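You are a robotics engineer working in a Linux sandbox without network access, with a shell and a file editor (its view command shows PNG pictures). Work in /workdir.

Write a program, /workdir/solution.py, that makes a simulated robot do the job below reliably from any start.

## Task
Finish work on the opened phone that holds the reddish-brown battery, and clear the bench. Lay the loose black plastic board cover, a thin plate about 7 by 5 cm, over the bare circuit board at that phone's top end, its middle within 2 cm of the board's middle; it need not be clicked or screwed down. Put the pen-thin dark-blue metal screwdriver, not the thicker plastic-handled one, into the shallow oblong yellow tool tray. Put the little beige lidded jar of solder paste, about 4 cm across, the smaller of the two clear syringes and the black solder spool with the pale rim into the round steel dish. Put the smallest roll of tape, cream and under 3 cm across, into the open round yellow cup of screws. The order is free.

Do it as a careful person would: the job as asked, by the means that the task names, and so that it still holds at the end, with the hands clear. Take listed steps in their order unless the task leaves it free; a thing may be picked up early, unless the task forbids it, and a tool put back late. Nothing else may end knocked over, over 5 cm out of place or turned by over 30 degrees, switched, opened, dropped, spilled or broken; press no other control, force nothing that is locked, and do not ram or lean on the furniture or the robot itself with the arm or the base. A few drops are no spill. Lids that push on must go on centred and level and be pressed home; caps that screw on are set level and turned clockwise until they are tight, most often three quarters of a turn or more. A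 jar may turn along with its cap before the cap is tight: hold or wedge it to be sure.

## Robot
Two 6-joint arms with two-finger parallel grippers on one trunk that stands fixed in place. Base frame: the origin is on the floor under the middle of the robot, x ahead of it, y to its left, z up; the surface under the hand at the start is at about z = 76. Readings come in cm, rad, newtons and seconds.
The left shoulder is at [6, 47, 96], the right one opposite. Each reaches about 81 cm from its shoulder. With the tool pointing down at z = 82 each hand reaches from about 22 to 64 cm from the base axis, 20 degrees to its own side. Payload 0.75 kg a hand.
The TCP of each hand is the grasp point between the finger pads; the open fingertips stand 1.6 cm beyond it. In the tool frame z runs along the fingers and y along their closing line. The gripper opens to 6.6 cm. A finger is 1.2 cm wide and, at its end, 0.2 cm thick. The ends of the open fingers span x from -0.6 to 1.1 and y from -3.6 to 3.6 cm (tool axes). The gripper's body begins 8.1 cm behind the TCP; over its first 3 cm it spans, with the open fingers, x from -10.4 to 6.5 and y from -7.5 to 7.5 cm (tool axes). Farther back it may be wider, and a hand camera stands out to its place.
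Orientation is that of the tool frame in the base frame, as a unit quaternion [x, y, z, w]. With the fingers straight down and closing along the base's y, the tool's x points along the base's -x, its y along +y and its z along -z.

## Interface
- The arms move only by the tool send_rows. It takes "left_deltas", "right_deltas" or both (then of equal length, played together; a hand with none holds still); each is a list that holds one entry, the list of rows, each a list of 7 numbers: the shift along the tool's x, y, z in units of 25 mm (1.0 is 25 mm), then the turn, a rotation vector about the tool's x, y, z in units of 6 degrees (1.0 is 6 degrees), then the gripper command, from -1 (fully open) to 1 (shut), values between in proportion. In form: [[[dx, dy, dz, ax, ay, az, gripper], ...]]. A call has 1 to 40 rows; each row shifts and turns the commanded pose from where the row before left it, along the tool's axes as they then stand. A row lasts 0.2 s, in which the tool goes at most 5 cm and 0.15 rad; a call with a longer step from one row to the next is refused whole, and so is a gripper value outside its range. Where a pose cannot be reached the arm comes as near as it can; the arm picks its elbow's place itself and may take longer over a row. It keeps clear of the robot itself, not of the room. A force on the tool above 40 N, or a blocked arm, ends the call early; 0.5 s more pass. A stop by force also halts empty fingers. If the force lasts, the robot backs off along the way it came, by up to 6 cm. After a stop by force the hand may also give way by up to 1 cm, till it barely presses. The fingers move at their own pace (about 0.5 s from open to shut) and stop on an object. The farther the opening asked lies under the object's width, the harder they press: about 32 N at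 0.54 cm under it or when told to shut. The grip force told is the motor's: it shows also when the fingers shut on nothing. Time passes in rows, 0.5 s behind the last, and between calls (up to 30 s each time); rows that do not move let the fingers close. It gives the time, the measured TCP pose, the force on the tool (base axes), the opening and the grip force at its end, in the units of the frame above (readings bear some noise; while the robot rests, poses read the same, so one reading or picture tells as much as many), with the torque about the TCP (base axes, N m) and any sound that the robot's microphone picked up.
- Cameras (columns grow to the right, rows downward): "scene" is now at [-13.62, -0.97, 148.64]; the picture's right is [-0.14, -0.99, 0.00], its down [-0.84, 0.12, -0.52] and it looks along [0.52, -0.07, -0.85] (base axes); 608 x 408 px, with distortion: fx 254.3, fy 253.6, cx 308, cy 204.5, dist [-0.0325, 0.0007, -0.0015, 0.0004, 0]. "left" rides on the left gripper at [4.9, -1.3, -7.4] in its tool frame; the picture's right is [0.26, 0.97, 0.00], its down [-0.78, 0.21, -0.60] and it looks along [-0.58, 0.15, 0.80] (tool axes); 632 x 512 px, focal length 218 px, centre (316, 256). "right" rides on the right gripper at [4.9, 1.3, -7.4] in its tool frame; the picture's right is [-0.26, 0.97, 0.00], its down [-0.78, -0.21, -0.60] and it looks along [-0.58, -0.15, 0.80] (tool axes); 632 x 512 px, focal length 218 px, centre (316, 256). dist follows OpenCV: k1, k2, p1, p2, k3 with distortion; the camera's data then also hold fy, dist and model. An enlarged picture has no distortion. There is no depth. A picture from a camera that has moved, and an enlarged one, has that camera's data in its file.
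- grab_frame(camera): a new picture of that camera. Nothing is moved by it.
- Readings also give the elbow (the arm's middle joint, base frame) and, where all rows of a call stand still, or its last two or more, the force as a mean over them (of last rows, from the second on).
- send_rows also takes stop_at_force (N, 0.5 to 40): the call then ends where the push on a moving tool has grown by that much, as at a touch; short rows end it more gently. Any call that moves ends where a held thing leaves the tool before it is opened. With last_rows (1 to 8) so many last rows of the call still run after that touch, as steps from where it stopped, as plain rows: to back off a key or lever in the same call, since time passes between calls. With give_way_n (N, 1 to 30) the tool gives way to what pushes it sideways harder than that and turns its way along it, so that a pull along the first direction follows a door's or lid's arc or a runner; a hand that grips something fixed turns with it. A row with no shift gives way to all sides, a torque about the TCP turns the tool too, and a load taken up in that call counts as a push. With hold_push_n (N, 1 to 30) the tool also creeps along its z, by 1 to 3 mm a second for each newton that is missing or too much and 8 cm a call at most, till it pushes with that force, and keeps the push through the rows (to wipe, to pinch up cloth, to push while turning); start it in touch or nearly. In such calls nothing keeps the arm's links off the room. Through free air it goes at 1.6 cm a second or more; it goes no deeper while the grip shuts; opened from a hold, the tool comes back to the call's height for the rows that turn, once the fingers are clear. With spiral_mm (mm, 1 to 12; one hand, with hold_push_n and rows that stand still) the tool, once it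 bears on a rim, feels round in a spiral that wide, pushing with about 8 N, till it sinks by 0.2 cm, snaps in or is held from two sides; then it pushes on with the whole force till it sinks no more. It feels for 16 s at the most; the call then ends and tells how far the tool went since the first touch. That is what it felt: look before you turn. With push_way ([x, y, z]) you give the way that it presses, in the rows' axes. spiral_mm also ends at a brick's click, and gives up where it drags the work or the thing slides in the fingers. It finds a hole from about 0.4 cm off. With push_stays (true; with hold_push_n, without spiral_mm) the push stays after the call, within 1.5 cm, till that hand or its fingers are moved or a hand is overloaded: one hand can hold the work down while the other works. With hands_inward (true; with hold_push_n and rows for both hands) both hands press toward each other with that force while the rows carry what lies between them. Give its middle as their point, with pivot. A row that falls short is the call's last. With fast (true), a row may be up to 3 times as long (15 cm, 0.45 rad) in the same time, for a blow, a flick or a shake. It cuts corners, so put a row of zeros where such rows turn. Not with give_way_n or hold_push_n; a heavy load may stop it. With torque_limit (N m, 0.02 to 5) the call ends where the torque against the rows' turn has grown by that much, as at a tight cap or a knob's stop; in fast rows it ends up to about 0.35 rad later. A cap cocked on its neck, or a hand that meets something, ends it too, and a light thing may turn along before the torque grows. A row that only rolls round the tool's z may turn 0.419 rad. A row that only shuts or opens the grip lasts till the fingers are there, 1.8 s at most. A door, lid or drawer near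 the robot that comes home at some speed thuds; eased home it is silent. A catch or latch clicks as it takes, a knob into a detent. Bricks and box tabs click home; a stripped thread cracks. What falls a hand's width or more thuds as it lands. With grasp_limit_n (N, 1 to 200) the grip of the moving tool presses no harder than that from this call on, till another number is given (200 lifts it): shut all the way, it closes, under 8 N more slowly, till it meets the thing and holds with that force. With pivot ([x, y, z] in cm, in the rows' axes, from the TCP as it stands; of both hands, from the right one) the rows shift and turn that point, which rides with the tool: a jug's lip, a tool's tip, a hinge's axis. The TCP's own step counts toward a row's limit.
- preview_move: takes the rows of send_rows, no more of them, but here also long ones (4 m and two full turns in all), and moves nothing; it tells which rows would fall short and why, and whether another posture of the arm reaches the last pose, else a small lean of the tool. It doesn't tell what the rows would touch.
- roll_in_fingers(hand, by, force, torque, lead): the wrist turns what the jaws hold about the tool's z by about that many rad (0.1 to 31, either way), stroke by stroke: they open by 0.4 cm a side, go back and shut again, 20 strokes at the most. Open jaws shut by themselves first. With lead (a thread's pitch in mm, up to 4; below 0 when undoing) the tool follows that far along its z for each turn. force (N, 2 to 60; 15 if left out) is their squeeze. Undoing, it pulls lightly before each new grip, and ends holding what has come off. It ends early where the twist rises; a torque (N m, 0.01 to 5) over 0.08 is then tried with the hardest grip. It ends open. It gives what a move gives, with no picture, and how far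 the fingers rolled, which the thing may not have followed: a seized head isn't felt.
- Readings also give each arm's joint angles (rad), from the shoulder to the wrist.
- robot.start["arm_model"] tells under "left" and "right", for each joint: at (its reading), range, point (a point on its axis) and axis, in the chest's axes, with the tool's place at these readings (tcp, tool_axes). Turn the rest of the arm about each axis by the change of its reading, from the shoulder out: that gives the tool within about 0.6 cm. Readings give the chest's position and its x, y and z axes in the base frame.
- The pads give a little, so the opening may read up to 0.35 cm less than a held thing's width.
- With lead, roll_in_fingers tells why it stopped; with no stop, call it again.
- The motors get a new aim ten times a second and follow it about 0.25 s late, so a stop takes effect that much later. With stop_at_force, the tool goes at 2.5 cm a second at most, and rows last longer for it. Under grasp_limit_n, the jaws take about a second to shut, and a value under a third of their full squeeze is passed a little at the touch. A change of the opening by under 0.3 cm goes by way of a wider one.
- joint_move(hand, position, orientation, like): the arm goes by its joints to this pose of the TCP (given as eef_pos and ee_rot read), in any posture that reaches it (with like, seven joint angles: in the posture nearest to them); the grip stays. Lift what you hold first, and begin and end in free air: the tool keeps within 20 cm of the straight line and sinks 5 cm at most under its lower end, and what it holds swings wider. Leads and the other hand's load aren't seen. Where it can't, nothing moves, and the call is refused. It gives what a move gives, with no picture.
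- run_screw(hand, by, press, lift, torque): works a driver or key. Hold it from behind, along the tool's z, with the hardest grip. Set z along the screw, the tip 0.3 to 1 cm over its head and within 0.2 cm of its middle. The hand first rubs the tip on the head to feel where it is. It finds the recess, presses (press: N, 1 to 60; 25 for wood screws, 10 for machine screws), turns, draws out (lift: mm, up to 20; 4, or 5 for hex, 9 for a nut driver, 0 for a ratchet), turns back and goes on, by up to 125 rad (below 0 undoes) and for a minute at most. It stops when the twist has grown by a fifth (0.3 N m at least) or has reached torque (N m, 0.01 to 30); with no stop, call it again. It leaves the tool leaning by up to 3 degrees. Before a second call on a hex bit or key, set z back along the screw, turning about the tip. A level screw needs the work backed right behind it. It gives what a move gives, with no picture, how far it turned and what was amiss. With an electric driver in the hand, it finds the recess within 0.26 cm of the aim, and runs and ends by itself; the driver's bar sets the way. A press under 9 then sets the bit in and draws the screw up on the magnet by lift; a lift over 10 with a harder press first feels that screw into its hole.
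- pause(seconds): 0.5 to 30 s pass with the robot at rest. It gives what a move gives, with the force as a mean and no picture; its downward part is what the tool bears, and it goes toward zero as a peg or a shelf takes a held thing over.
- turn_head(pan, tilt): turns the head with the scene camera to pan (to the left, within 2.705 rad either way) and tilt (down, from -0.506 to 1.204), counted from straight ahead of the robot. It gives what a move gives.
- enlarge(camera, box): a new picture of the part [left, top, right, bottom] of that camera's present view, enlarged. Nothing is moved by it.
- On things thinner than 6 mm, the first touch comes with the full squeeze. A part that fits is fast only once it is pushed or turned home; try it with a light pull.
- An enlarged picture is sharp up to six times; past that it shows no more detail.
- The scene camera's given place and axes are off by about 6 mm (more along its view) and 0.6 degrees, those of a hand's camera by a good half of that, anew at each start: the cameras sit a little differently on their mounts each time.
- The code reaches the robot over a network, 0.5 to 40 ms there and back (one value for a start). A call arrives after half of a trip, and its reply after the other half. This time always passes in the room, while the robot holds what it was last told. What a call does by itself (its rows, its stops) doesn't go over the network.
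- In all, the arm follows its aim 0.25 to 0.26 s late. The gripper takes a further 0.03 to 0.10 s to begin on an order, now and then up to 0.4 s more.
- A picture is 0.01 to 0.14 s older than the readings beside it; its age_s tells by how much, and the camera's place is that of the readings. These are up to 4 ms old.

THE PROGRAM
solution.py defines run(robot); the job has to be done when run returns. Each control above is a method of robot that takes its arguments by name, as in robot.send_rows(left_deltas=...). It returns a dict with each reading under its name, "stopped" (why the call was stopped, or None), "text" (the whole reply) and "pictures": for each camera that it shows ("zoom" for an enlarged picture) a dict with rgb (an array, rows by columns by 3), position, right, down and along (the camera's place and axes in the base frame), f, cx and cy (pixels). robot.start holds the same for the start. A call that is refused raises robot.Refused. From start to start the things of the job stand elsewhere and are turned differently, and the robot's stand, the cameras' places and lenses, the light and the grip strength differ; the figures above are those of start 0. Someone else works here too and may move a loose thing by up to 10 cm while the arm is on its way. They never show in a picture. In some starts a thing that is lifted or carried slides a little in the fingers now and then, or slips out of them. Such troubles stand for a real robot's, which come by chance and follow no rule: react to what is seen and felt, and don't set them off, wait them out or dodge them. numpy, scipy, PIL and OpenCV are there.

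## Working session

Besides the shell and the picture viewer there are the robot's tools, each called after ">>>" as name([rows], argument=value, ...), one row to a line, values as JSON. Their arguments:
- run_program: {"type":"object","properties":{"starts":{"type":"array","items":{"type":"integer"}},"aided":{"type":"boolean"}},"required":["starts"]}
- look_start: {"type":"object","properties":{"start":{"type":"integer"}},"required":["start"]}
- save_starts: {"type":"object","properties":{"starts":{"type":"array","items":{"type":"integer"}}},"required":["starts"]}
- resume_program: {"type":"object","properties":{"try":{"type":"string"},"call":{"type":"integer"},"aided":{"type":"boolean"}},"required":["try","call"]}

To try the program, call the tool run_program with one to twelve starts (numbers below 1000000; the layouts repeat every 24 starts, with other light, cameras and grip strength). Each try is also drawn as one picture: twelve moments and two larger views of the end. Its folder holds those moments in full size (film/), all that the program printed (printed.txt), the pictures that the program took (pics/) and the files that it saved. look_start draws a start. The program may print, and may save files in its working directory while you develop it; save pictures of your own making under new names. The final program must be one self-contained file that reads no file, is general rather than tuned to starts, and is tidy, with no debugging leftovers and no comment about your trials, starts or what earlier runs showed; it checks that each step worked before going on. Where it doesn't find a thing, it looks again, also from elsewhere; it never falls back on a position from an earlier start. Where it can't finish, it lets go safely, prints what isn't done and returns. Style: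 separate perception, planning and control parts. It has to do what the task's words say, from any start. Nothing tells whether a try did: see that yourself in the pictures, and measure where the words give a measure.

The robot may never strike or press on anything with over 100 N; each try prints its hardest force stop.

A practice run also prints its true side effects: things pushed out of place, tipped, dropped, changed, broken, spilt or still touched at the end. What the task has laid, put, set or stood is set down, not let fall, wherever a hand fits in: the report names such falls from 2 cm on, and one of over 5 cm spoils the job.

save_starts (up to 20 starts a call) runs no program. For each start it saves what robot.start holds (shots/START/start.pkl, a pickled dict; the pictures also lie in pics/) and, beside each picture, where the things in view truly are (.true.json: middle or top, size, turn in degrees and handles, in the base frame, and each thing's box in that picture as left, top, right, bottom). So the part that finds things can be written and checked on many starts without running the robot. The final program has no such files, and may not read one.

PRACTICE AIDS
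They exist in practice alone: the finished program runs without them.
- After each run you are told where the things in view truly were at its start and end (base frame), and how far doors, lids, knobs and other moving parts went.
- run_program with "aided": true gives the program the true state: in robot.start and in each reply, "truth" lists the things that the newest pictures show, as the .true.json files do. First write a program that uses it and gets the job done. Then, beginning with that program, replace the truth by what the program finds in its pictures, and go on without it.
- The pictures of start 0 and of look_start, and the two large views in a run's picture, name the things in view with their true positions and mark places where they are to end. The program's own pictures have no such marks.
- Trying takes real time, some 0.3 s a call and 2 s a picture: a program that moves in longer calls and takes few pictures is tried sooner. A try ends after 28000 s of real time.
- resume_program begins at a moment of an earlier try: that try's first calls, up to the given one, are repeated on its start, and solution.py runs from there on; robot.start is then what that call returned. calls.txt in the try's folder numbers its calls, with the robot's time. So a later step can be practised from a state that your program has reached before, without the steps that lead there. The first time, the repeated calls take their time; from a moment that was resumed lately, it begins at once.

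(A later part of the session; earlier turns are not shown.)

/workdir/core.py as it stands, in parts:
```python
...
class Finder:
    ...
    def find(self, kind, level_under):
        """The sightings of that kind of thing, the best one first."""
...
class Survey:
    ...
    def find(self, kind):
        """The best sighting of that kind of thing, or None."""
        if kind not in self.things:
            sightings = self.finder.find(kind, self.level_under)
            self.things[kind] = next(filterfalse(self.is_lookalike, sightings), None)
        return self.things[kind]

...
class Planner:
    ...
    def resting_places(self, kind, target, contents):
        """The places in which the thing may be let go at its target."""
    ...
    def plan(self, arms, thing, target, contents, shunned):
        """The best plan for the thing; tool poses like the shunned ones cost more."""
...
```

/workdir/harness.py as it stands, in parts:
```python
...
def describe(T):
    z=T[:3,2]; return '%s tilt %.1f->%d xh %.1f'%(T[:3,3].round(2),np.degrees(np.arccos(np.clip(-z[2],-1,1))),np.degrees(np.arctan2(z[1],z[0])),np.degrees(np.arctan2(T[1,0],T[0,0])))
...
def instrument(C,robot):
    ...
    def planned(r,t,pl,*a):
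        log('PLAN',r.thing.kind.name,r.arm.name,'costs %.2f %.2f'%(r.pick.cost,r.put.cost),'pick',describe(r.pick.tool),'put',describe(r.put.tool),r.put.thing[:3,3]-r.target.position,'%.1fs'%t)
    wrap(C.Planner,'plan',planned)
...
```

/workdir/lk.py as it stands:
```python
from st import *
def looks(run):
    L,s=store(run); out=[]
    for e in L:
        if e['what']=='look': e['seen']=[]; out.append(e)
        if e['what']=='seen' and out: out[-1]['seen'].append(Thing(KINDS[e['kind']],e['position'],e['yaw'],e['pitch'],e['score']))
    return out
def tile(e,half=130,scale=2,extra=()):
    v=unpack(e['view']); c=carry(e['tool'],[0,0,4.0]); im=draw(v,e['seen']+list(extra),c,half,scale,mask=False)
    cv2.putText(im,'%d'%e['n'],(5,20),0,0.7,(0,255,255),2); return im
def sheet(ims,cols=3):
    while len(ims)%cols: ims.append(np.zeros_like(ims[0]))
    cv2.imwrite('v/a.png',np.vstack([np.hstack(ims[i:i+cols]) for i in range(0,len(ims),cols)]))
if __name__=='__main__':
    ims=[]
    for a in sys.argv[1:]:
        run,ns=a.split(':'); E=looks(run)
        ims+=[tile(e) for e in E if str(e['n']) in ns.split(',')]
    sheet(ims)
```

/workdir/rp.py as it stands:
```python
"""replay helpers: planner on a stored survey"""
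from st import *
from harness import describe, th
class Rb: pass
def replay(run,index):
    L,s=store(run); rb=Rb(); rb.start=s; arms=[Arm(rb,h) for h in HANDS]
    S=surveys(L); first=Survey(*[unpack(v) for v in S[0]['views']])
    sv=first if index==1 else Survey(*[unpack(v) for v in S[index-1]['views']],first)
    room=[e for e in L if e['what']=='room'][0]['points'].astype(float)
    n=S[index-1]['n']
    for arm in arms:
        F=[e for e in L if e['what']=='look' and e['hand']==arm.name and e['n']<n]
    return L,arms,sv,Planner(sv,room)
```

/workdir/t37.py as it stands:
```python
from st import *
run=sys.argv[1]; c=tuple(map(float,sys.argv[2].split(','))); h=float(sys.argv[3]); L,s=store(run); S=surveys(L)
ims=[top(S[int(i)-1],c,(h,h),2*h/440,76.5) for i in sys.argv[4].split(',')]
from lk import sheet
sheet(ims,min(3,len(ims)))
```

View /workdir/v/a.png

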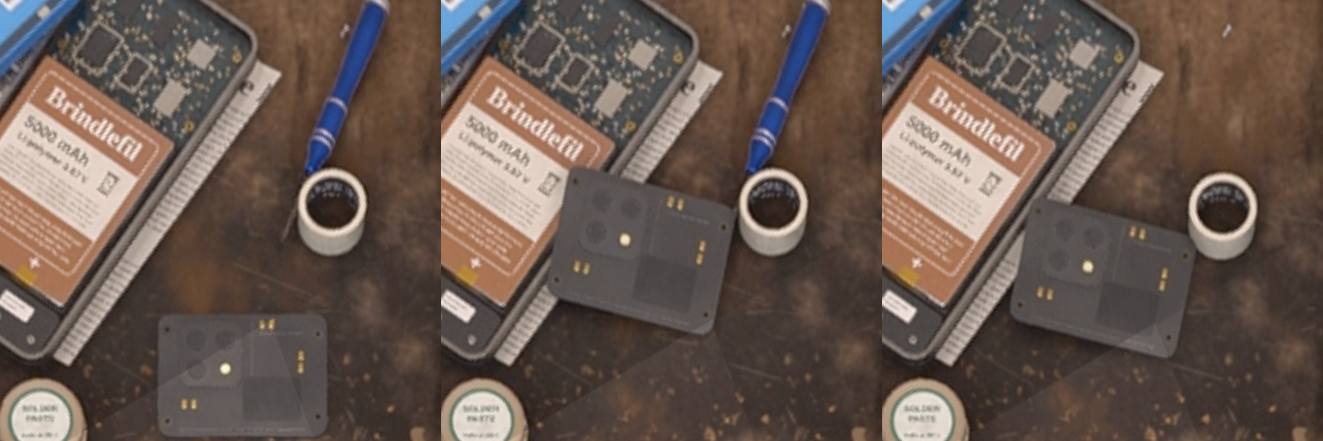

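```bash
cd /workdir; for s in 51 52 54; do echo == $s; grep -E "ATTEMPT|TROUBLE in run|STOPPED|SOUND|grip .*\(0|inhand" runs/018_start$s/log.txt | cut -c1-170; done
```

```text
== 51
[46 47] ATTEMPT board cover 1
[55 87]   grip right (0, 12) -> 4.97 11.5 [29.88 -5.73 77.7 ] tilt 10.8->87 xh -90.6 F [0.6, -0.2, 12.6]
[58 93]   inhand true [ 0.33 -0.11  1.58] expected [ 0.58 -0.    1.52] -126.0 1
[78 113] ATTEMPT screwdriver 1
[87 162]   grip right (0, 15) -> 0.74 24.3 [ 41.89 -10.46  77.53] tilt 0.2->4 xh 157.3 F [-3.4, -2.3, 5.0]
[90 170]   inhand true [ 1.96 -0.15  1.11] expected [1.86 0.   1.02] 127.0 1
[110 189] ATTEMPT small tape roll 1
[119 234]   grip right (0, 10) -> 2.62 8.5 [36.29 -9.65 78.07] tilt 15.4->94 xh -83.8 F [-0.7, -0.4, 4.0]
[122 241]   inhand true [ 0.48 -0.08  1.52] expected [ 0.71 -0.    1.38] -135.0 25
[142 261] ATTEMPT small syringe 1
[151 300]   grip right (0, 12) -> 0.81 20.2 [49.99 -9.75 78.65] tilt 18.4->0 xh -178.3 F [-16.1, -16.0, 3.2]
[154 307]   inhand true [-0.3  -0.    1.26] expected [-0.26  0.    1.08] -95.0 11
[175 327] ATTEMPT solder paste jar 1
[184 365]   grip right (0, 15) -> 3.4 14.1 [26.72  1.69 79.05] tilt 10.1->143 xh 143.9 F [-1.2, -1.8, 5.5]
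[187 371]   inhand true [ 0.03 -0.09  1.66] expected [0.23 0.   1.67] -66.0 1
[207 390] ATTEMPT solder spool 1
[216 428]   grip right (0, 15) -> 4.01 14.4 [54.55 -9.76 78.47] tilt 19.3->47 xh -131.9 F [-15.5, -11.4, 2.2]
[218 435] STOPPED send_rows stopped in row 22 (right hand): the held thing left the tool; the commanded pose is now the measured one
[220 437]   grip right (0, 15) -> 0.03 12.4 [ 30.6  -14.33  83.04] tilt 18.9->3 xh -174.4 F [-0.5, -2.3, 0.5]
[224 441] TROUBLE in run : the right arm stopped: stopped in row 22 (right hand): the held thing left the tool; the commanded pose is now the measured one
[237 451] ATTEMPT solder spool 2
[244 486] TROUBLE in run : the solder spool is no longer where it was
[257 495] ATTEMPT solder spool 3
[266 530]   grip right (0, 15) -> 2.03 0.4 [ 33.24 -13.44  79.52] tilt 0.1->-51 xh -0.0 F [-1.6, -0.8, 4.2]
[269 534] TROUBLE in run : the fingers got no good hold of the solder spool
[282 545] ATTEMPT solder spool 4
[290 581]   grip right (0, 15) -> 4.01 14.6 [ 35.73 -13.35  78.9 ] tilt 0.9->-138 xh -24.2 F [-11.1, -10.1, 3.0]
[293 586]   inhand true [ 0.01 -0.35  1.43] expected [0.43 0.02 1.74] -70.0 0
== 52
[46 46] ATTEMPT board cover 1
[55 87]   grip left (0, 12) -> 5.02 10.0 [29.68  3.41 77.56] tilt 9.7->90 xh 89.4 F [-2.8, 5.5, 11.8]
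[58 92]   inhand true [0.26 0.06 1.56] expected [ 0.41 -0.    1.55] -125.0 1
[78 111] ATTEMPT screwdriver 1
[87 154]   grip right (0, 15) -> 0.75 23.6 [41.92 -0.49 77.64] tilt 9.9->69 xh 158.8 F [-12.6, -16.3, 3.5]
[90 159]   inhand true [1.82 0.02 1.2 ] expected [1.82 0.   1.15] 53.0 9
[110 178] ATTEMPT small tape roll 1
[119 223]   grip left (0, 10) -> 2.62 8.8 [35.96  0.42 77.85] tilt 26.5->-11 xh 167.9 F [-3.0, 3.9, 3.7]
[122 230]   inhand true [ 0.22 -0.03  1.38] expected [0.3 0.  1.3] -42.0 18
[142 249] ATTEMPT small syringe 1
[150 287]   grip right (0, 12) -> 0.01 23.8 [50.16 -0.02 79.68] tilt 26.8->52 xh -177.2 F [-7.8, -8.6, 2.8]
[153 291] TROUBLE in run : the fingers got no good hold of the small syringe
[166 301] ATTEMPT small syringe 2
[175 338]   grip right (0, 12) -> 0.81 17.9 [49.25  0.28 78.23] tilt 29.4->23 xh 0.8 F [3.6, 6.4, 4.5]
[178 347]   inhand true [ 0.98 -0.06  1.24] expected [1.01 0.   1.17] -164.0 30
[198 364] ATTEMPT solder paste jar 1
[207 400]   grip right (0, 15) -> 3.42 13.0 [26.45 12.11 79.34] tilt 20.5->71 xh -108.1 F [-6.0, -17.8, 3.5]
[210 406]   inhand true [ 0.87 -0.03  1.77] expected [ 0.76 -0.    1.74] -66.0 1
[230 423] ATTEMPT solder spool 1
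[239 458]   grip right (0, 15) -> 4.0 13.9 [54.66  0.17 78.68] tilt 32.8->35 xh -144.2 F [-4.7, -7.1, 4.9]
[242 467]   inhand true [-0.    0.74  1.3 ] expected [0.58 0.   1.45] 165.0 1
== 54
[46 48] ATTEMPT board cover 1
[56 90]   grip left (0, 12) -> 4.98 11.3 [29.81  3.4  77.5 ] tilt 0.3->-65 xh 90.4 F [-1.3, 0.7, 15.4]
[58 95] STOPPED send_rows stopped in row 15 (left hand): the held thing left the tool; the commanded pose is now the measured one
[60 97]   grip left (0, 12) -> 0.03 16.4 [40.87  6.32 81.97] tilt 0.1->95 xh 59.5 F [-3.6, 5.1, -1.7]
[64 101] TROUBLE in run : the left arm stopped: stopped in row 15 (left hand): the held thing left the tool; the commanded pose is now the measured one
[77 111] ATTEMPT board cover 2
[86 148]   grip left (0, 12) -> 4.98 11.9 [36.68  5.4  77.81] tilt 9.9->71 xh -108.7 F [-6.0, 10.9, 3.1]
[89 152]   inhand true [-0.   -0.05  0.93] expected [0.22 0.   1.1 ] -125.0 5
[109 172] ATTEMPT screwdriver 1
[118 214]   grip right (0, 15) -> 0.76 24.6 [41.96 -0.81 77.58] tilt 9.5->67 xh 157.4 F [-3.3, -3.1, 5.9]
[120 219] STOPPED send_rows stopped in row 10 (right hand): the held thing left the tool; the commanded pose is now the measured one
[122 221]   grip right (0, 15) -> 0.0 22.7 [41.83 -2.11 83.55] tilt 6.8->77 xh 165.1 F [-10.6, -11.5, -2.7]
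[126 225] TROUBLE in run : the right arm stopped: stopped in row 10 (right hand): the held thing left the tool; the commanded pose is now the measured one
[139 235] ATTEMPT screwdriver 2
[149 276]   grip right (0, 15) -> 0.75 23.9 [41.26  0.17 77.65] tilt 10.3->64 xh -24.1 F [-3.3, -3.4, 4.8]
[152 281]   inhand true [-1.2  -0.03  1.15] expected [-1.2   0.    1.13] -125.0 93
[173 302] ATTEMPT small tape roll 1
[182 347]   grip left (0, 10) -> 2.62 9.5 [36.44  0.2  77.88] tilt 15.2->12 xh -167.8 F [-0.9, 3.9, 4.9]
[185 354]   inhand true [0.34 0.02 1.51] expected [0.52 0.   1.24] -51.0 25
[206 375] ATTEMPT small syringe 1
[215 411]   grip right (0, 12) -> 0.83 17.8 [50.3  -0.01 78.6 ] tilt 27.2->50 xh -178.1 F [-2.8, -4.5, 5.0]
[218 418]   inhand true [-0.04  0.01  1.17] expected [-0.3  -0.    1.07] -95.0 33
[238 436] ATTEMPT solder paste jar 1
[247 474]   grip left (0, 15) -> 3.4 15.0 [26.95 11.95 79.15] tilt 0.2->-42 xh 168.5 F [3.9, -5.5, 9.3]
[250 480]   inhand true [0.39 0.02 1.73] expected [ 0.48 -0.    1.7 ] -90.0 0
[270 499] ATTEMPT solder spool 1
[280 538]   grip right (0, 15) -> 4.03 13.3 [54.73  0.11 78.76] tilt 32.8->48 xh -132.4 F [-4.5, -2.7, 5.9]
[283 545]   inhand true [0.15 0.67 1.5 ] expected [0.58 0.01 1.54] -127.0 0
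```

```bash
cd /workdir; sed -n '/ATTEMPT small syringe 1/,/TROUBLE/p' runs/018_start52/log.txt | cut -c1-200;  grep "found.*syringe" runs/018_start52/log.txt | cut -c1-150; sed -n '/ATTEMPT solder spool 2/,/ATTEMPT solder spool 4/p' runs/018_start51/log.txt | grep -E "spool|grip" | cut -c1-220; python3 t37.py 018_start51 35,-15 8 6,7,8,9,10
```

```text
[142 249] ATTEMPT small syringe 1
[142 249]   found solder paste jar [26.36 12.02 76.  ] yaw 0.0 pitch 0.0 sc 0.65 [0.65]
[142 249]   found solder spool [54.37  0.44 76.46] yaw 0.0 pitch 0.0 sc 0.83 [0.83]
[142 249] PLAN small syringe right costs 0.48 1.61 pick [49.66 -0.07 79.18] tilt 26.5->52 xh -177.9 put [ 28.06 -10.17  77.85] tilt 10.0->-94 xh 175.2 [-0.3  -2.4   0.65] 4.3s
[143 274]   grip right (2.45,) -> 2.45 0.0 [  2.93 -26.14 104.36] tilt 1.4->102 xh -82.4 F [0.6, 2.1, 0.4]
[144 280]   move right [49.66 -0.07 84.18] tilt 26.5->52 xh -177.9 off [ 0.08 -0.03  0.04] [-0.  -0.   0.1] F [2.3, 2.8, 5.9] gap 2.45
[145 280]   look right  (378, 104, 211) jump 0.30 0.1 res 0.09 0.2 at [49.53 -0.06 84.44] tilt 26.6->52 xh -177.8 0.5s
[145 280]   confirm small syringe [49.73  0.3  77.92] yaw 2.6 pitch 17.8 sc 0.61 | from small syringe [49.47  0.34 77.92] yaw 2.1 pitch 17.8 sc 0.68 [(145, [50.8, 0.3, 77.5], -88.0, 19)] 0.0s
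[146 283]   move right [49.92 -0.1  80.98] tilt 26.5->52 xh -177.4 off [0.   0.07 0.08] [ 0.1 -0.2 -0.1] F [3.8, 5.5, 6.4] gap 2.45
[147 283]   look right  (200, 46, 83) jump 0.09 1.0 res 0.05 0.6 at [49.85 -0.05 81.01] tilt 26.6->50 xh -177.8 0.3s
[147 283]   confirm small syringe [49.7   0.27 77.92] yaw 2.1 pitch 17.8 sc 0.63 | from small syringe [49.73  0.3  77.92] yaw 2.6 pitch 17.8 sc 0.61 [(147, [50.8, 0.3, 77.5], -88.0, 19)] 0.0s
[148 285]   move right [49.92 -0.1  79.98] tilt 26.5->52 xh -177.4 off [ 0.03  0.07 -0.05] [0.  0.2 0.1] F [-18.3, -19.0, 4.6] gap 2.45
[150 287]   grip right (0, 12) -> 0.01 23.8 [50.16 -0.02 79.68] tilt 26.8->52 xh -177.2 F [-7.8, -8.6, 2.8]
[151 288]   grip right (2.45,) -> 2.4 0.0 [50.16 -0.02 79.68] tilt 26.8->52 xh -177.7 F [-9.5, -10.3, 2.9]
[152 291]   move right [50.16 -0.02 84.68] tilt 26.8->52 xh -177.7 off [-0.22 -0.14 -0.95] [-0.8  0.7 -0. ] F [-3.2, -3.1, -9.3] gap 2.4
[153 291]   look right  (319, 84, 184) jump 0.08 0.7 res 0.04 0.2 at [49.93 -0.22 83.78] tilt 25.7->54 xh -177.2 0.4s
[153 291] TROUBLE in run : the fingers got no good hold of the small syringe
[46 46]   found1 small syringe [49.89  0.33 77.46] yaw 2.1 pitch 18.3 sc 0.69 [0.69, 0.31, 0.3, 0.46, 0.16]
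[78 111]   found small syringe [49.91  0.33 77.43] yaw 1.6 pitch 17.8 sc 0.68 [0.68, 0.31, 0.16, 0.15, 0.3]
[110 178]   found small syringe [49.86  0.33 77.46] yaw 2.1 pitch 18.3 sc 0.68 [0.68, 0.32, 0.21, 0.16, 0.3]
[142 249]   found small syringe [49.47  0.34 77.92] yaw 2.1 pitch 17.8 sc 0.68 [0.68, 0.33, 0.22, 0.16, 0.3]
[166 301]   found small syringe [49.9   0.46 77.43] yaw 2.9 pitch 17.8 sc 0.68 [0.68, 0.32, 0.16, 0.18, 0.29]
[198 364]   found small syringe NONE [0.31, 0.18, 0.15, 0.37, 0.29]
[230 423]   found small syringe NONE [0.32, 0.16, 0.16, 0.3, 0.34]
[263 488]   found small syringe NONE [0.32, 0.37, 0.16, 0.15, 0.3]
[237 451] ATTEMPT solder spool 2
[237 451] PLAN solder spool right costs 0.04 1.34 pick [ 33.87 -13.27  79.8 ] tilt 10.0->24 xh -156.0 put [ 28.84 -14.76  79.2 ] tilt 10.0->24 xh -156.0 [1.8  0.6  0.15] 4.5s
[238 476]   grip right (5.55,) -> 5.51 0.0 [  2.72 -26.45 103.99] tilt 0.2->38 xh -82.1 F [-1.0, 1.0, -2.9]
[240 480]   confirm solder spool [ 33.82 -13.61  76.76] yaw 0.0 pitch 0.0 sc 0.79 | from solder spool [ 33.69 -13.35  76.76] yaw 0.0 pitch 0.0 sc 0.75 [(240, [34.4, -12.9, 77.5], -125.0, 0)] 0.0s
[242 483]   confirm None | from solder spool [ 33.82 -13.61  76.76] yaw 0.0 pitch 0.0 sc 0.79  0.0s
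[244 486] TROUBLE in run : the solder spool is no longer where it was
[244 486] TROUBLE in attempt : the solder spool is no longer where it was
[257 495]   found solder spool [ 33.68 -13.34  76.76] yaw 0.0 pitch 0.0 sc 0.75 [0.75, 0.19]
[257 495] ATTEMPT solder spool 3
[257 495] PLAN solder spool right costs 0.05 1.32 pick [ 33.33 -13.34  79.76] tilt 0.0->0 xh 0.0 put [ 28.34 -14.91  79.15] tilt 0.0->0 xh 12.0 [1.8  0.6  0.15] 4.2s
[258 516]   grip right (5.55,) -> 5.51 0.1 [  2.97 -26.44 104.21] tilt 0.1->-171 xh -82.4 F [0.2, 3.5, -0.7]
[260 522]   confirm None | from solder spool [ 33.68 -13.34  76.76] yaw 0.0 pitch 0.0 sc 0.75  0.0s
[262 525]   confirm None | from solder spool [ 33.68 -13.34  76.76] yaw 0.0 pitch 0.0 sc 0.75  0.0s
[266 530]   grip right (0, 15) -> 2.03 0.4 [ 33.24 -13.44  79.52] tilt 0.1->-51 xh -0.0 F [-1.6, -0.8, 4.2]
[267 532]   grip right (5.55,) -> 5.53 0.1 [ 33.28 -13.42  79.52] tilt 0.1->57 xh -0.2 F [-1.3, -1.8, -0.8]
[269 534] TROUBLE in run : the fingers got no good hold of the solder spool
[269 534] TROUBLE in attempt : the fingers got no good hold of the solder spool
[282 545]   found solder spool [ 36.09 -13.33  76.  ] yaw 0.0 pitch 0.0 sc 0.80 [0.8, 0.18]
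[282 545] ATTEMPT solder spool 4
```

View /workdir/v/a.png

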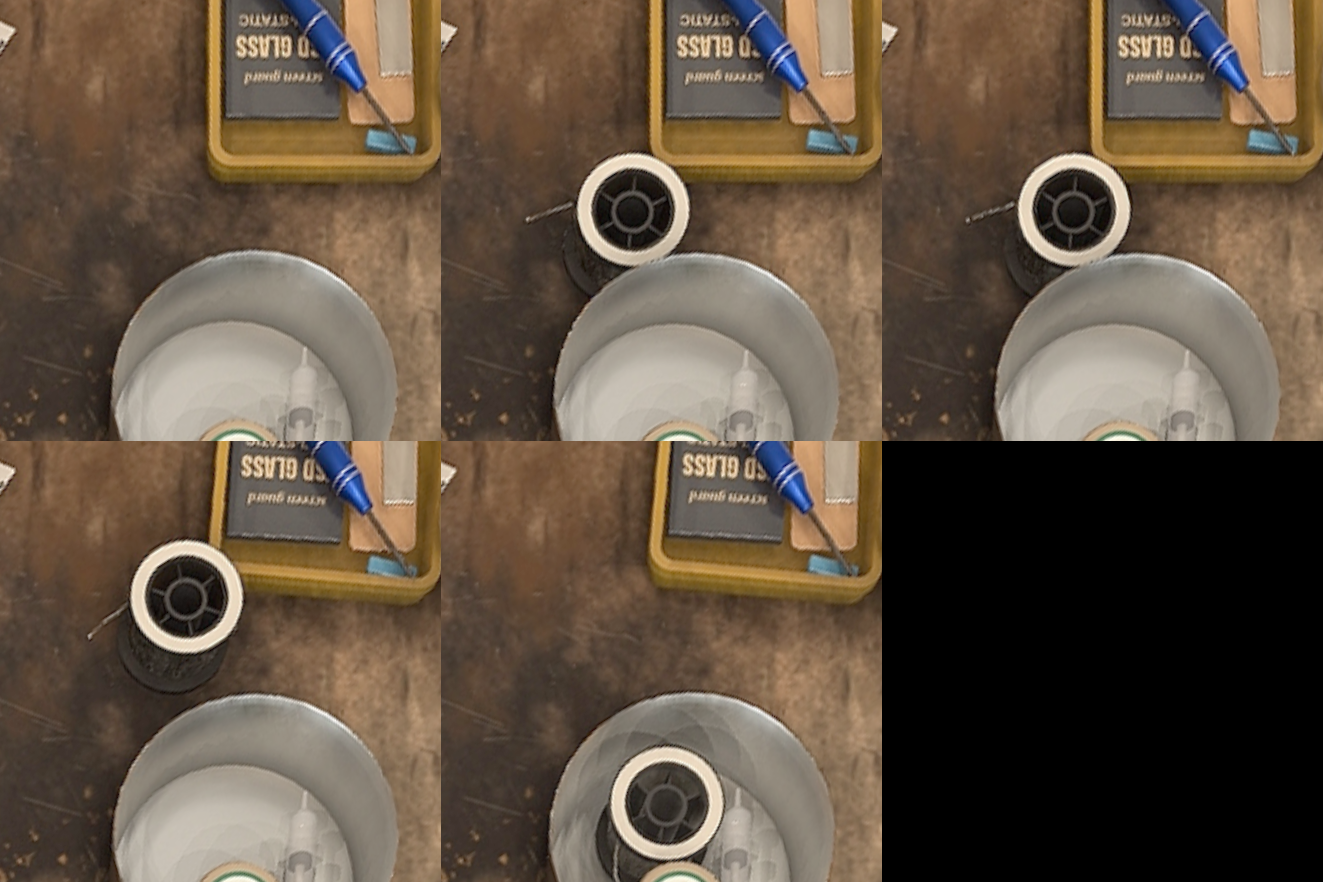

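```bash
cd /workdir; cat src/b_views.py src/c_edges.py
```

```text
# ======================================================================================
# Perception: pictures, top views and stereo
# ======================================================================================

class Grid:
    """A level raster. Its rows run along the heading `angle`, its columns to the left."""

    def __init__(self, centre, half_size, step, angle=0.0):
        self.step = step
        self.shape = tuple(2 * int(round(half / step)) + 1 for half in half_size)
        axes = step * np.column_stack([heading(angle + np.pi / 2)[:2], heading(angle)[:2]])
        middle = (np.array(self.shape[::-1]) - 1) / 2
        self.matrix = np.eye(3)
        self.matrix[:2, :2] = axes
        self.matrix[:2, 2] = np.asarray(centre[:2]) - axes @ middle

    def points(self, cells, z=BENCH_Z):
        """Base-frame points of (column, row) cells."""
        flat = np.asarray(cells, float) @ self.matrix[:2, :2].T + self.matrix[:2, 2]
        return np.concatenate([flat, np.broadcast_to(z, flat.shape[:-1])[..., None]], -1)

    def cells(self, points):
        back = np.linalg.inv(self.matrix)
        return np.asarray(points)[..., :2] @ back[:2, :2].T + back[:2, 2]

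    def all_points(self, z=BENCH_Z):
        return self.points(np.moveaxis(np.indices(self.shape)[::-1], 0, -1), z)

    def sample(self, layer, points):
        """The layer's values in the cells nearest to the points."""
        cells = np.rint(self.cells(points)).astype(int)
        return layer[np.clip(cells[..., 1], 0, self.shape[0] - 1),
                     np.clip(cells[..., 0], 0, self.shape[1] - 1)]


@dataclass(frozen=True, eq=False)
class View:
    """A picture with its pinhole camera; `free` marks the pixels that show the room."""
    rgb: np.ndarray
    lens: np.ndarray
    pose: np.ndarray
    free: np.ndarray

    @classmethod
    def of(cls, picture):
        lens = np.array([[picture["f"], 0, picture["cx"] - 0.5],
                         [0, picture["f"], picture["cy"] - 0.5], [0, 0, 1]])
        axes = np.column_stack([picture[name] for name in ("right", "down", "along")])
        pose = pose_of(picture["position"], Rotation.from_matrix(axes).as_matrix())
        rgb = np.ascontiguousarray(picture["rgb"], np.uint8)
        return cls(rgb, lens, pose, np.full(rgb.shape[:2], 255, np.uint8))

    @classmethod
    def mosaic(cls, tiles):
        """One view out of enlargements that were taken from the same place."""
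        focal = min(tile.lens[0, 0] for tile in tiles)
        lens = np.diag([focal, focal, 1.0])
        corners = np.vstack([
            np.array([[0, 0, 1], [*tile.free.shape[::-1], 1]]) @ (lens @ np.linalg.inv(tile.lens)).T
            for tile in tiles])[:, :2]
        lens[:2, 2] = -corners.min(0)
        size = tuple(np.ptp(corners, axis=0).astype(int))
        rgb, free = np.zeros((size[1], size[0], 3), np.uint8), np.zeros(size[::-1], np.uint8)
        for tile in tiles:
            warp = (lens @ tile.pose[:3, :3].T @ tiles[0].pose[:3, :3] @ np.linalg.inv(tile.lens))
            inside = cv2.warpPerspective(tile.free, warp, size)
            inside = cv2.erode(inside, np.ones((5, 5), np.uint8)) == 255
            rgb[inside] = cv2.warpPerspective(tile.rgb, warp, size, flags=cv2.INTER_CUBIC)[inside]
            free[inside] = 255
        return cls(rgb, lens, tiles[0].pose, free)

    @property
    def position(self):
        return self.pose[:3, 3]

    def at(self, pose):
        return replace(self, pose=pose)

    def nudged(self, step):
        return self.at(self.pose @ pose_of(step[:3], turn(step[3:])))

    def project(self, points):
        local = carry(inverse(self.pose), points) @ self.lens.T
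        return local[..., :2] / np.maximum(local[..., 2:], 1e-3)

    def shows(self, points):
        columns, rows = np.rint(self.project(points)).astype(int).T
        height, width = self.free.shape
        inside = (columns >= 0) & (columns < width) & (rows >= 0) & (rows < height)
        return inside & (self.free[rows * inside, columns * inside] > 0)

    def without(self, points):
        """The view with the body masked that the points span."""
        free = self.free.copy()
        cv2.fillConvexPoly(free, cv2.convexHull(np.rint(self.project(points)).astype(np.int32)), 0)
        return replace(self, free=free)

    def rays(self, pixels):
        local = (np.asarray(pixels, float) - self.lens[:2, 2]) / self.lens[0, 0]
        return np.concatenate([local, np.ones_like(local[..., :1])], -1) @ self.pose[:3, :3].T

    def hit(self, pixels, z=BENCH_Z):
        """Where the pixels' rays meet the level z."""
        rays = self.rays(pixels)
        return self.position + rays * ((z - self.position[2]) / rays[..., 2])[..., None]

    def slide(self, points, z):
        """The points, moved along their lines of sight to the level z."""
        rays = np.asarray(points) - self.position
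        return self.position + rays * ((z - self.position[2]) / rays[..., 2])[..., None]

    def top_view(self, grid, z=BENCH_Z):
        """The picture laid on the level z, and the cells that it covers."""
        lift = np.vstack([grid.matrix[:2], [0, 0, z]]) - np.outer(self.position, [0, 0, 1])
        warp = self.lens @ self.pose[:3, :3].T @ lift
        rows, columns = grid.shape
        middle = grid.points([columns / 2, rows / 2], z)
        scale = grid.step * self.lens[0, 0] / np.linalg.norm(middle - self.position)
        rgb = cv2.GaussianBlur(self.rgb, (0, 0), 0.35 * scale) if scale > 1.5 else self.rgb
        flags = cv2.INTER_LINEAR | cv2.WARP_INVERSE_MAP
        seen = cv2.warpPerspective(self.free, warp, (columns, rows), flags=flags) == 255
        seen &= warp[2, 0] * np.arange(columns) + warp[2, 1] * np.arange(rows)[:, None] > -warp[2, 2]
        return cv2.warpPerspective(rgb, warp, (columns, rows), flags=flags), seen


def texture(rgb, fine=0.7, coarse=4.0):
    """The picture's detail, freed of its light and shade and evened in contrast."""
    grey = np.log(cv2.cvtColor(rgb, cv2.COLOR_RGB2GRAY).astype(np.float32) + 12)
    detail = cv2.GaussianBlur(grey, (0, 0), fine) - cv2.GaussianBlur(grey, (0, 0), coarse)
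    return detail / np.sqrt(cv2.GaussianBlur(detail * detail, (0, 0), coarse) + 0.02 ** 2)


def peak_of(scores):
    """(column, row) of the highest score, to a fraction of a cell; None on the border."""
    column, row = cv2.minMaxLoc(scores)[3]
    if not (0 < row < scores.shape[0] - 1 and 0 < column < scores.shape[1] - 1):
        return None
    near = scores[row - 1:row + 2, column - 1:column + 2].astype(float)
    slope = np.array([near[1, 2] - near[1, 0], near[2, 1] - near[0, 1]]) / 2
    mixed = (near[2, 2] + near[0, 0] - near[0, 2] - near[2, 0]) / 4
    bend = np.array([[near[1, 0] + near[1, 2] - 2 * near[1, 1], mixed],
                     [mixed, near[0, 1] + near[2, 1] - 2 * near[1, 1]]])
    if np.linalg.eigvalsh(bend)[1] > -1e-6:
        return None
    return np.array([column, row]) - np.clip(np.linalg.solve(bend, slope), -1, 1)


def match_patches(first, second, grid, half, reach, stride, least=0.55):
    """Bench-level points where two views show the same patch of texture."""
    (one, seen_one), (other, seen_other) = first.top_view(grid), second.top_view(grid)
    one, other = texture(one), texture(other)
    window = np.ones((2 * half + 1, 2 * half + 1), np.uint8)
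    usable = cv2.erode((seen_one & seen_other).astype(np.uint8), window)
    usable &= cv2.cornerMinEigenVal(one, 2 * half + 1) > 0.004
    edge = half + reach
    pairs = []
    for row in range(edge, grid.shape[0] - edge, stride):
        for column in range(edge, grid.shape[1] - edge, stride):
            if not usable[row, column]:
                continue
            scores = cv2.matchTemplate(
                other[row - edge:row + edge + 1, column - edge:column + edge + 1],
                one[row - half:row + half + 1, column - half:column + half + 1],
                cv2.TM_CCOEFF_NORMED)
            peak = peak_of(scores) if scores.max() > least else None
            if peak is not None:
                pairs.append([(column, row), peak + (column - reach, row - reach)])
    points = grid.points(np.reshape(pairs, (-1, 2, 2)))
    return points[:, 0], points[:, 1]


def robust_fit(misfit, spread, scales, start=None, below=1.0):
    """Parameters near zero (within `spread`) that make most rows of misfit() small.

    Rows larger than the scale count ever less; negative entries may be `below` times as large.
    """
    guess = np.zeros(len(spread)) if start is None else start.copy()
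    for scale in scales:
        for _ in range(3):
            errors = misfit(guess)
            slopes = np.stack([(misfit(guess + step) - errors).ravel()
                               for step in np.diag(spread) * 1e-3], 1) * 1e3
            size = np.sum(np.where(errors < 0, errors / below, errors) ** 2, 1) / scale ** 2
            weights = np.repeat((1 + size) ** -2 / scale ** 2, errors.shape[1])
            normal = slopes.T @ (slopes * weights[:, None]) + np.eye(len(spread))
            pull = slopes.T @ (weights * errors.ravel()) + guess / spread
            guess = guess - spread * np.linalg.solve(normal, pull)
    return guess


def pair_misfit(left, right, pixels_left, pixels_right):
    """How far matched rays miss each other on the bench: across and along the baseline."""
    gap = right.hit(pixels_right) - left.hit(pixels_left)
    along = unit(left.position - right.position)
    return gap @ np.column_stack([np.cross(UP, along), along])


def calibrate_head(pairs):
    """The head camera's error on its mount, as a step along its own axes.

    Each pair of views is from one tilt and two pans, and there are two tilts. A pair's rays must
    meet, and for the bare bench they must meet at its level; much lies above that, nothing below.
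    """
    spread, error = np.array([0.5, 0.5, 0.9, 0.007, 0.007, 0.007]), np.zeros(6)
    for step, reach, stride, scales in ((0.16, 14, 12, (0.5, 0.2, 0.1, 0.05)),
                                        (0.07, 5, 16, (0.05, 0.03, 0.02, 0.02))):
        grid, matches = Grid(BENCH_MIDDLE, BENCH_HALF, step), []
        for pair in pairs:
            left, right = (view.nudged(error) for view in pair)
            here, there = match_patches(left, right, grid, 9, reach, stride)
            matches.append((left.project(here), right.project(there)))
        if sum(len(pixels) for pixels, _ in matches) < 200:
            raise Trouble("the head camera's views of the bench do not match")

        def misfit(trial):
            return np.concatenate([pair_misfit(left.nudged(trial), right.nudged(trial), *pixels)
                                   for (left, right), pixels in zip(pairs, matches)])

        error = robust_fit(misfit, spread, scales, error, below=np.array([1.0, 3.0]))
    return error


def disparities(left, right, least, count):
    """By how many columns each pixel lies further left in the right picture; NaN if unsure.

    Each picture is given as its pixels and the mask of those that show something.
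    """
    margin = count + max(least, 0)
    pictures = [np.pad(np.clip(128 + 45 * texture(rgb, 0.6, 6.0), 0, 255).astype(np.uint8),
                       ((0, 0), (margin, 8))) for rgb, _ in (left, right)]
    matcher = cv2.StereoSGBM_create(
        minDisparity=least, numDisparities=count, blockSize=5, P1=400, P2=3200, disp12MaxDiff=1,
        preFilterCap=63, uniquenessRatio=12, speckleWindowSize=120, speckleRange=1)
    shift = (matcher.compute(*pictures)[:, margin:-8] / 16).astype(np.float32)
    seen_left, seen_right = (cv2.erode(seen.astype(np.uint8), np.ones((17, 17), np.uint8))
                             for _, seen in (left, right))
    sure = (shift >= least) & (seen_left > 0)
    one, other = texture(left[0]), texture(right[0])
    rows, columns = np.indices(shift.shape, np.float32)

    def mean(layer):
        return cv2.GaussianBlur(layer, (0, 0), 2.5)

    slope = cv2.Sobel(one, cv2.CV_32F, 1, 0, scale=1 / 8)
    for _ in range(2):
        moved = cv2.remap(other, columns - shift, rows, cv2.INTER_CUBIC)
        aim = shift * slope * slope + (moved - one) * slope
        better = mean(aim * sure) / (mean(slope * slope * sure) + 1e-6)
        shift = np.where(np.abs(better - shift) < 0.7, better, shift)
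    moved = cv2.remap(other, columns - shift, rows, cv2.INTER_CUBIC)
    sure &= cv2.remap(seen_right, columns - shift, rows, cv2.INTER_NEAREST) > 0
    sure &= mean(one * moved) > 0.7 * np.sqrt(mean(one * one) * mean(moved * moved))
    sure &= mean(slope * slope) > 0.004
    return np.where(sure, shift, np.nan)


def bench_heights(left, right, grid, highest=22.0):
    """Height over the bench of what each cell of the left top view shows; NaN if unsure.

    The grid's columns must run along the line from the right camera to the left one.
    """
    base, above = np.linalg.norm(left.position - right.position), left.position[2] - BENCH_Z
    count = 16 * int(np.ceil((base * highest / (above - highest) / grid.step + 4) / 16))
    mirrored = [[np.ascontiguousarray(layer[:, ::-1]) for layer in view.top_view(grid)]
                for view in (left, right)]
    shift = disparities(*mirrored, -3, count)[:, ::-1] * grid.step
    return above * shift / (base + shift)


def room_points(left, right, focal=560.0, nearest=35.0, farthest=140.0):
    """The points of the room that two views agree on."""
    base = np.linalg.norm(right.position - left.position)
    across = unit(right.position - left.position)
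    down = unit(np.cross(left.pose[:3, 2] + right.pose[:3, 2], across))
    axes = np.column_stack([across, down, np.cross(across, down)])
    size = int(1.7 * focal), int(1.5 * focal)
    lens = np.array([[focal, 0, size[0] / 2], [0, focal, size[1] / 2], [0, 0, 1]])
    pictures = []
    for view in (left, right):
        warp = lens @ axes.T @ view.pose[:3, :3] @ np.linalg.inv(view.lens)
        pictures.append((cv2.warpPerspective(view.rgb, warp, size),
                         cv2.warpPerspective(view.free, warp, size) == 255))
    least = int(focal * base / farthest)
    shift = disparities(*pictures, least, 16 * int((focal * base / nearest - least) / 16 + 1))
    rows, columns = np.nonzero(np.isfinite(shift))
    rays = np.column_stack([columns, rows, np.ones(len(rows))]) @ (axes @ np.linalg.inv(lens)).T
    return left.position + rays * (focal * base / shift[rows, columns])[:, None]


def without_strays(points, cell, least):
    """The points that have at least so many others in the cells round them."""
    cells = np.floor((points - points.min(0)) / cell).astype(int)
    counts = np.zeros(cells.max(0) + 1, np.float32)
    np.add.at(counts, tuple(cells.T), 1)
    near = 27 * ndimage.uniform_filter(counts, 3, mode="constant")
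    return points[(near[tuple(cells.T)] >= least) & (counts[tuple(cells.T)] >= least / 10)]


# ======================================================================================
# Perception: colours and edges
# ======================================================================================

# The darker third of the bench's wood, in the light that all colours below are given for.
WOOD = np.array([72.0, 54.0, 37.0])


def darker_third(top_view):
    rgb, seen = top_view
    return np.maximum(np.percentile(rgb[seen], 30, axis=0), 1)


def shade_and_hue(rgb):
    red, green, blue = np.moveaxis(np.log(np.asarray(rgb, np.float32) + 10), -1, 0)
    return np.stack([(red + green + blue) / 3, red - green, blue - green], -1)


@dataclass(frozen=True)
class Colour:
    """A colour, with how far its brightness and its hue may stray (as log ratios)."""
    rgb: tuple
    shade_spread: float
    hue_spread: float

    def likeness(self, shades, gain):
        """How well (0 to 1) pixels fit, in a camera whose channels have that gain and clip."""
        off = shades - shade_and_hue(np.minimum(gain * self.rgb, 255))
        off /= np.float32([self.shade_spread, self.hue_spread, self.hue_spread])
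        return 1 / (1 + np.sum(off * off, -1) ** 2)


class Edges:
    """Scores lines in space by the colour steps that a view shows across them."""

    def __init__(self, view, blur=0.9):
        self.view = view
        smooth = cv2.GaussianBlur(np.sqrt(view.rgb.astype(np.float32) + 4), (0, 0), blur)
        free = (view.free > 0)[..., None]
        self.steps = [cv2.Sobel(smooth, cv2.CV_32F, *order, scale=blur / 8) * free
                      for order in ((1, 0), (0, 1))]

    def strength(self, pieces):
        """Edge strength (0 to 1) of short pieces, given as (trials, count, 2 ends, 3)."""
        ends = self.view.project(pieces).astype(np.float32)
        middle, along = ends.mean(-2), ends[..., 1, :] - ends[..., 0, :]
        along /= np.linalg.norm(along, axis=-1, keepdims=True) + 1e-9
        right, down = (cv2.remap(step, middle, None, cv2.INTER_LINEAR) for step in self.steps)
        across = np.linalg.norm(right * along[..., 1:] - down * along[..., :1], axis=-1)
        lengthwise = np.linalg.norm(right * along[..., :1] + down * along[..., 1:], axis=-1)
        clean = np.maximum(across - lengthwise, 0)
        return clean / (clean + 0.5)


def pieces_of(corners, spacing=0.25):
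    """A line through the corners, cut into short pieces."""
    cut = []
    for start, end in zip(corners[:-1], corners[1:]):
        count = int(np.ceil(np.linalg.norm(np.subtract(end, start)) / spacing))
        points = np.linspace(start, end, count + 1)
        cut.append(np.stack([points[:-1], points[1:]], 1))
    return np.concatenate(cut)


def climb(score, reach, step, rounds=4):
    """The parameters within `reach` of zero with the best score: a raster, then finer ones."""
    best, reach, step = np.zeros(len(reach)), np.array(reach, float), np.array(step, float)
    for _ in range(rounds):
        axes = [np.arange(-count, count + 1) * by for count, by in zip(np.rint(reach / step), step)]
        trials = best + np.stack(np.meshgrid(*axes, indexing="ij"), -1).reshape(-1, len(best))
        parts = np.array_split(trials, len(trials) // 500 + 1)
        scores = np.concatenate([score(part) for part in parts])
        best = trials[np.argmax(scores)]
        reach, step = np.minimum(reach, step / 2), step / 2
    return best, scores.max()
```

```bash
cd /workdir; cat > t38.py <<'E'
from rp import *
import resource
def mem(t): print(t,resource.getrusage(resource.RUSAGE_SELF).ru_maxrss//1024,'MB  cpu %.1f'%time.process_time())
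mem('imp')
L,arms,sv,pl=replay('018_start48',3); mem('replay')
for k in (TAPE,SYRINGE,JAR,SPOOL):
    P=pl.resting_places(k,sv.find(TARGETS[k]),[]); mem('places %d'%len(P.poses))
    p=pl.plan(arms,sv.find(k),sv.find(TARGETS[k]),[],[]); mem(k.name+' %.2f %.2f '%(p.pick.cost,p.put.cost)+describe(p.put.tool))
E
python3 t38.py
```

```text
imp 91 MB  cpu 1.1
replay 305 MB  cpu 6.4
places 84180 305 MB  cpu 6.8
small tape roll 0.35 3.57 [40.58 23.08 80.67] tilt 45.0->36 xh -144.0 724 MB  cpu 26.2
places 6000 724 MB  cpu 27.1
small syringe 0.54 2.01 [28.29 -3.95 77.87] tilt 0.0->0 xh -16.2 724 MB  cpu 44.2
places 9000 724 MB  cpu 44.6
solder paste jar 0.00 4.04 [27.57 -4.04 79.5 ] tilt 0.0->0 xh 96.0 724 MB  cpu 51.5
places 9000 724 MB  cpu 52.0
solder spool 1.13 9.37 [27.3  -4.18 79.2 ] tilt 33.0->108 xh -72.0 724 MB  cpu 56.1
```

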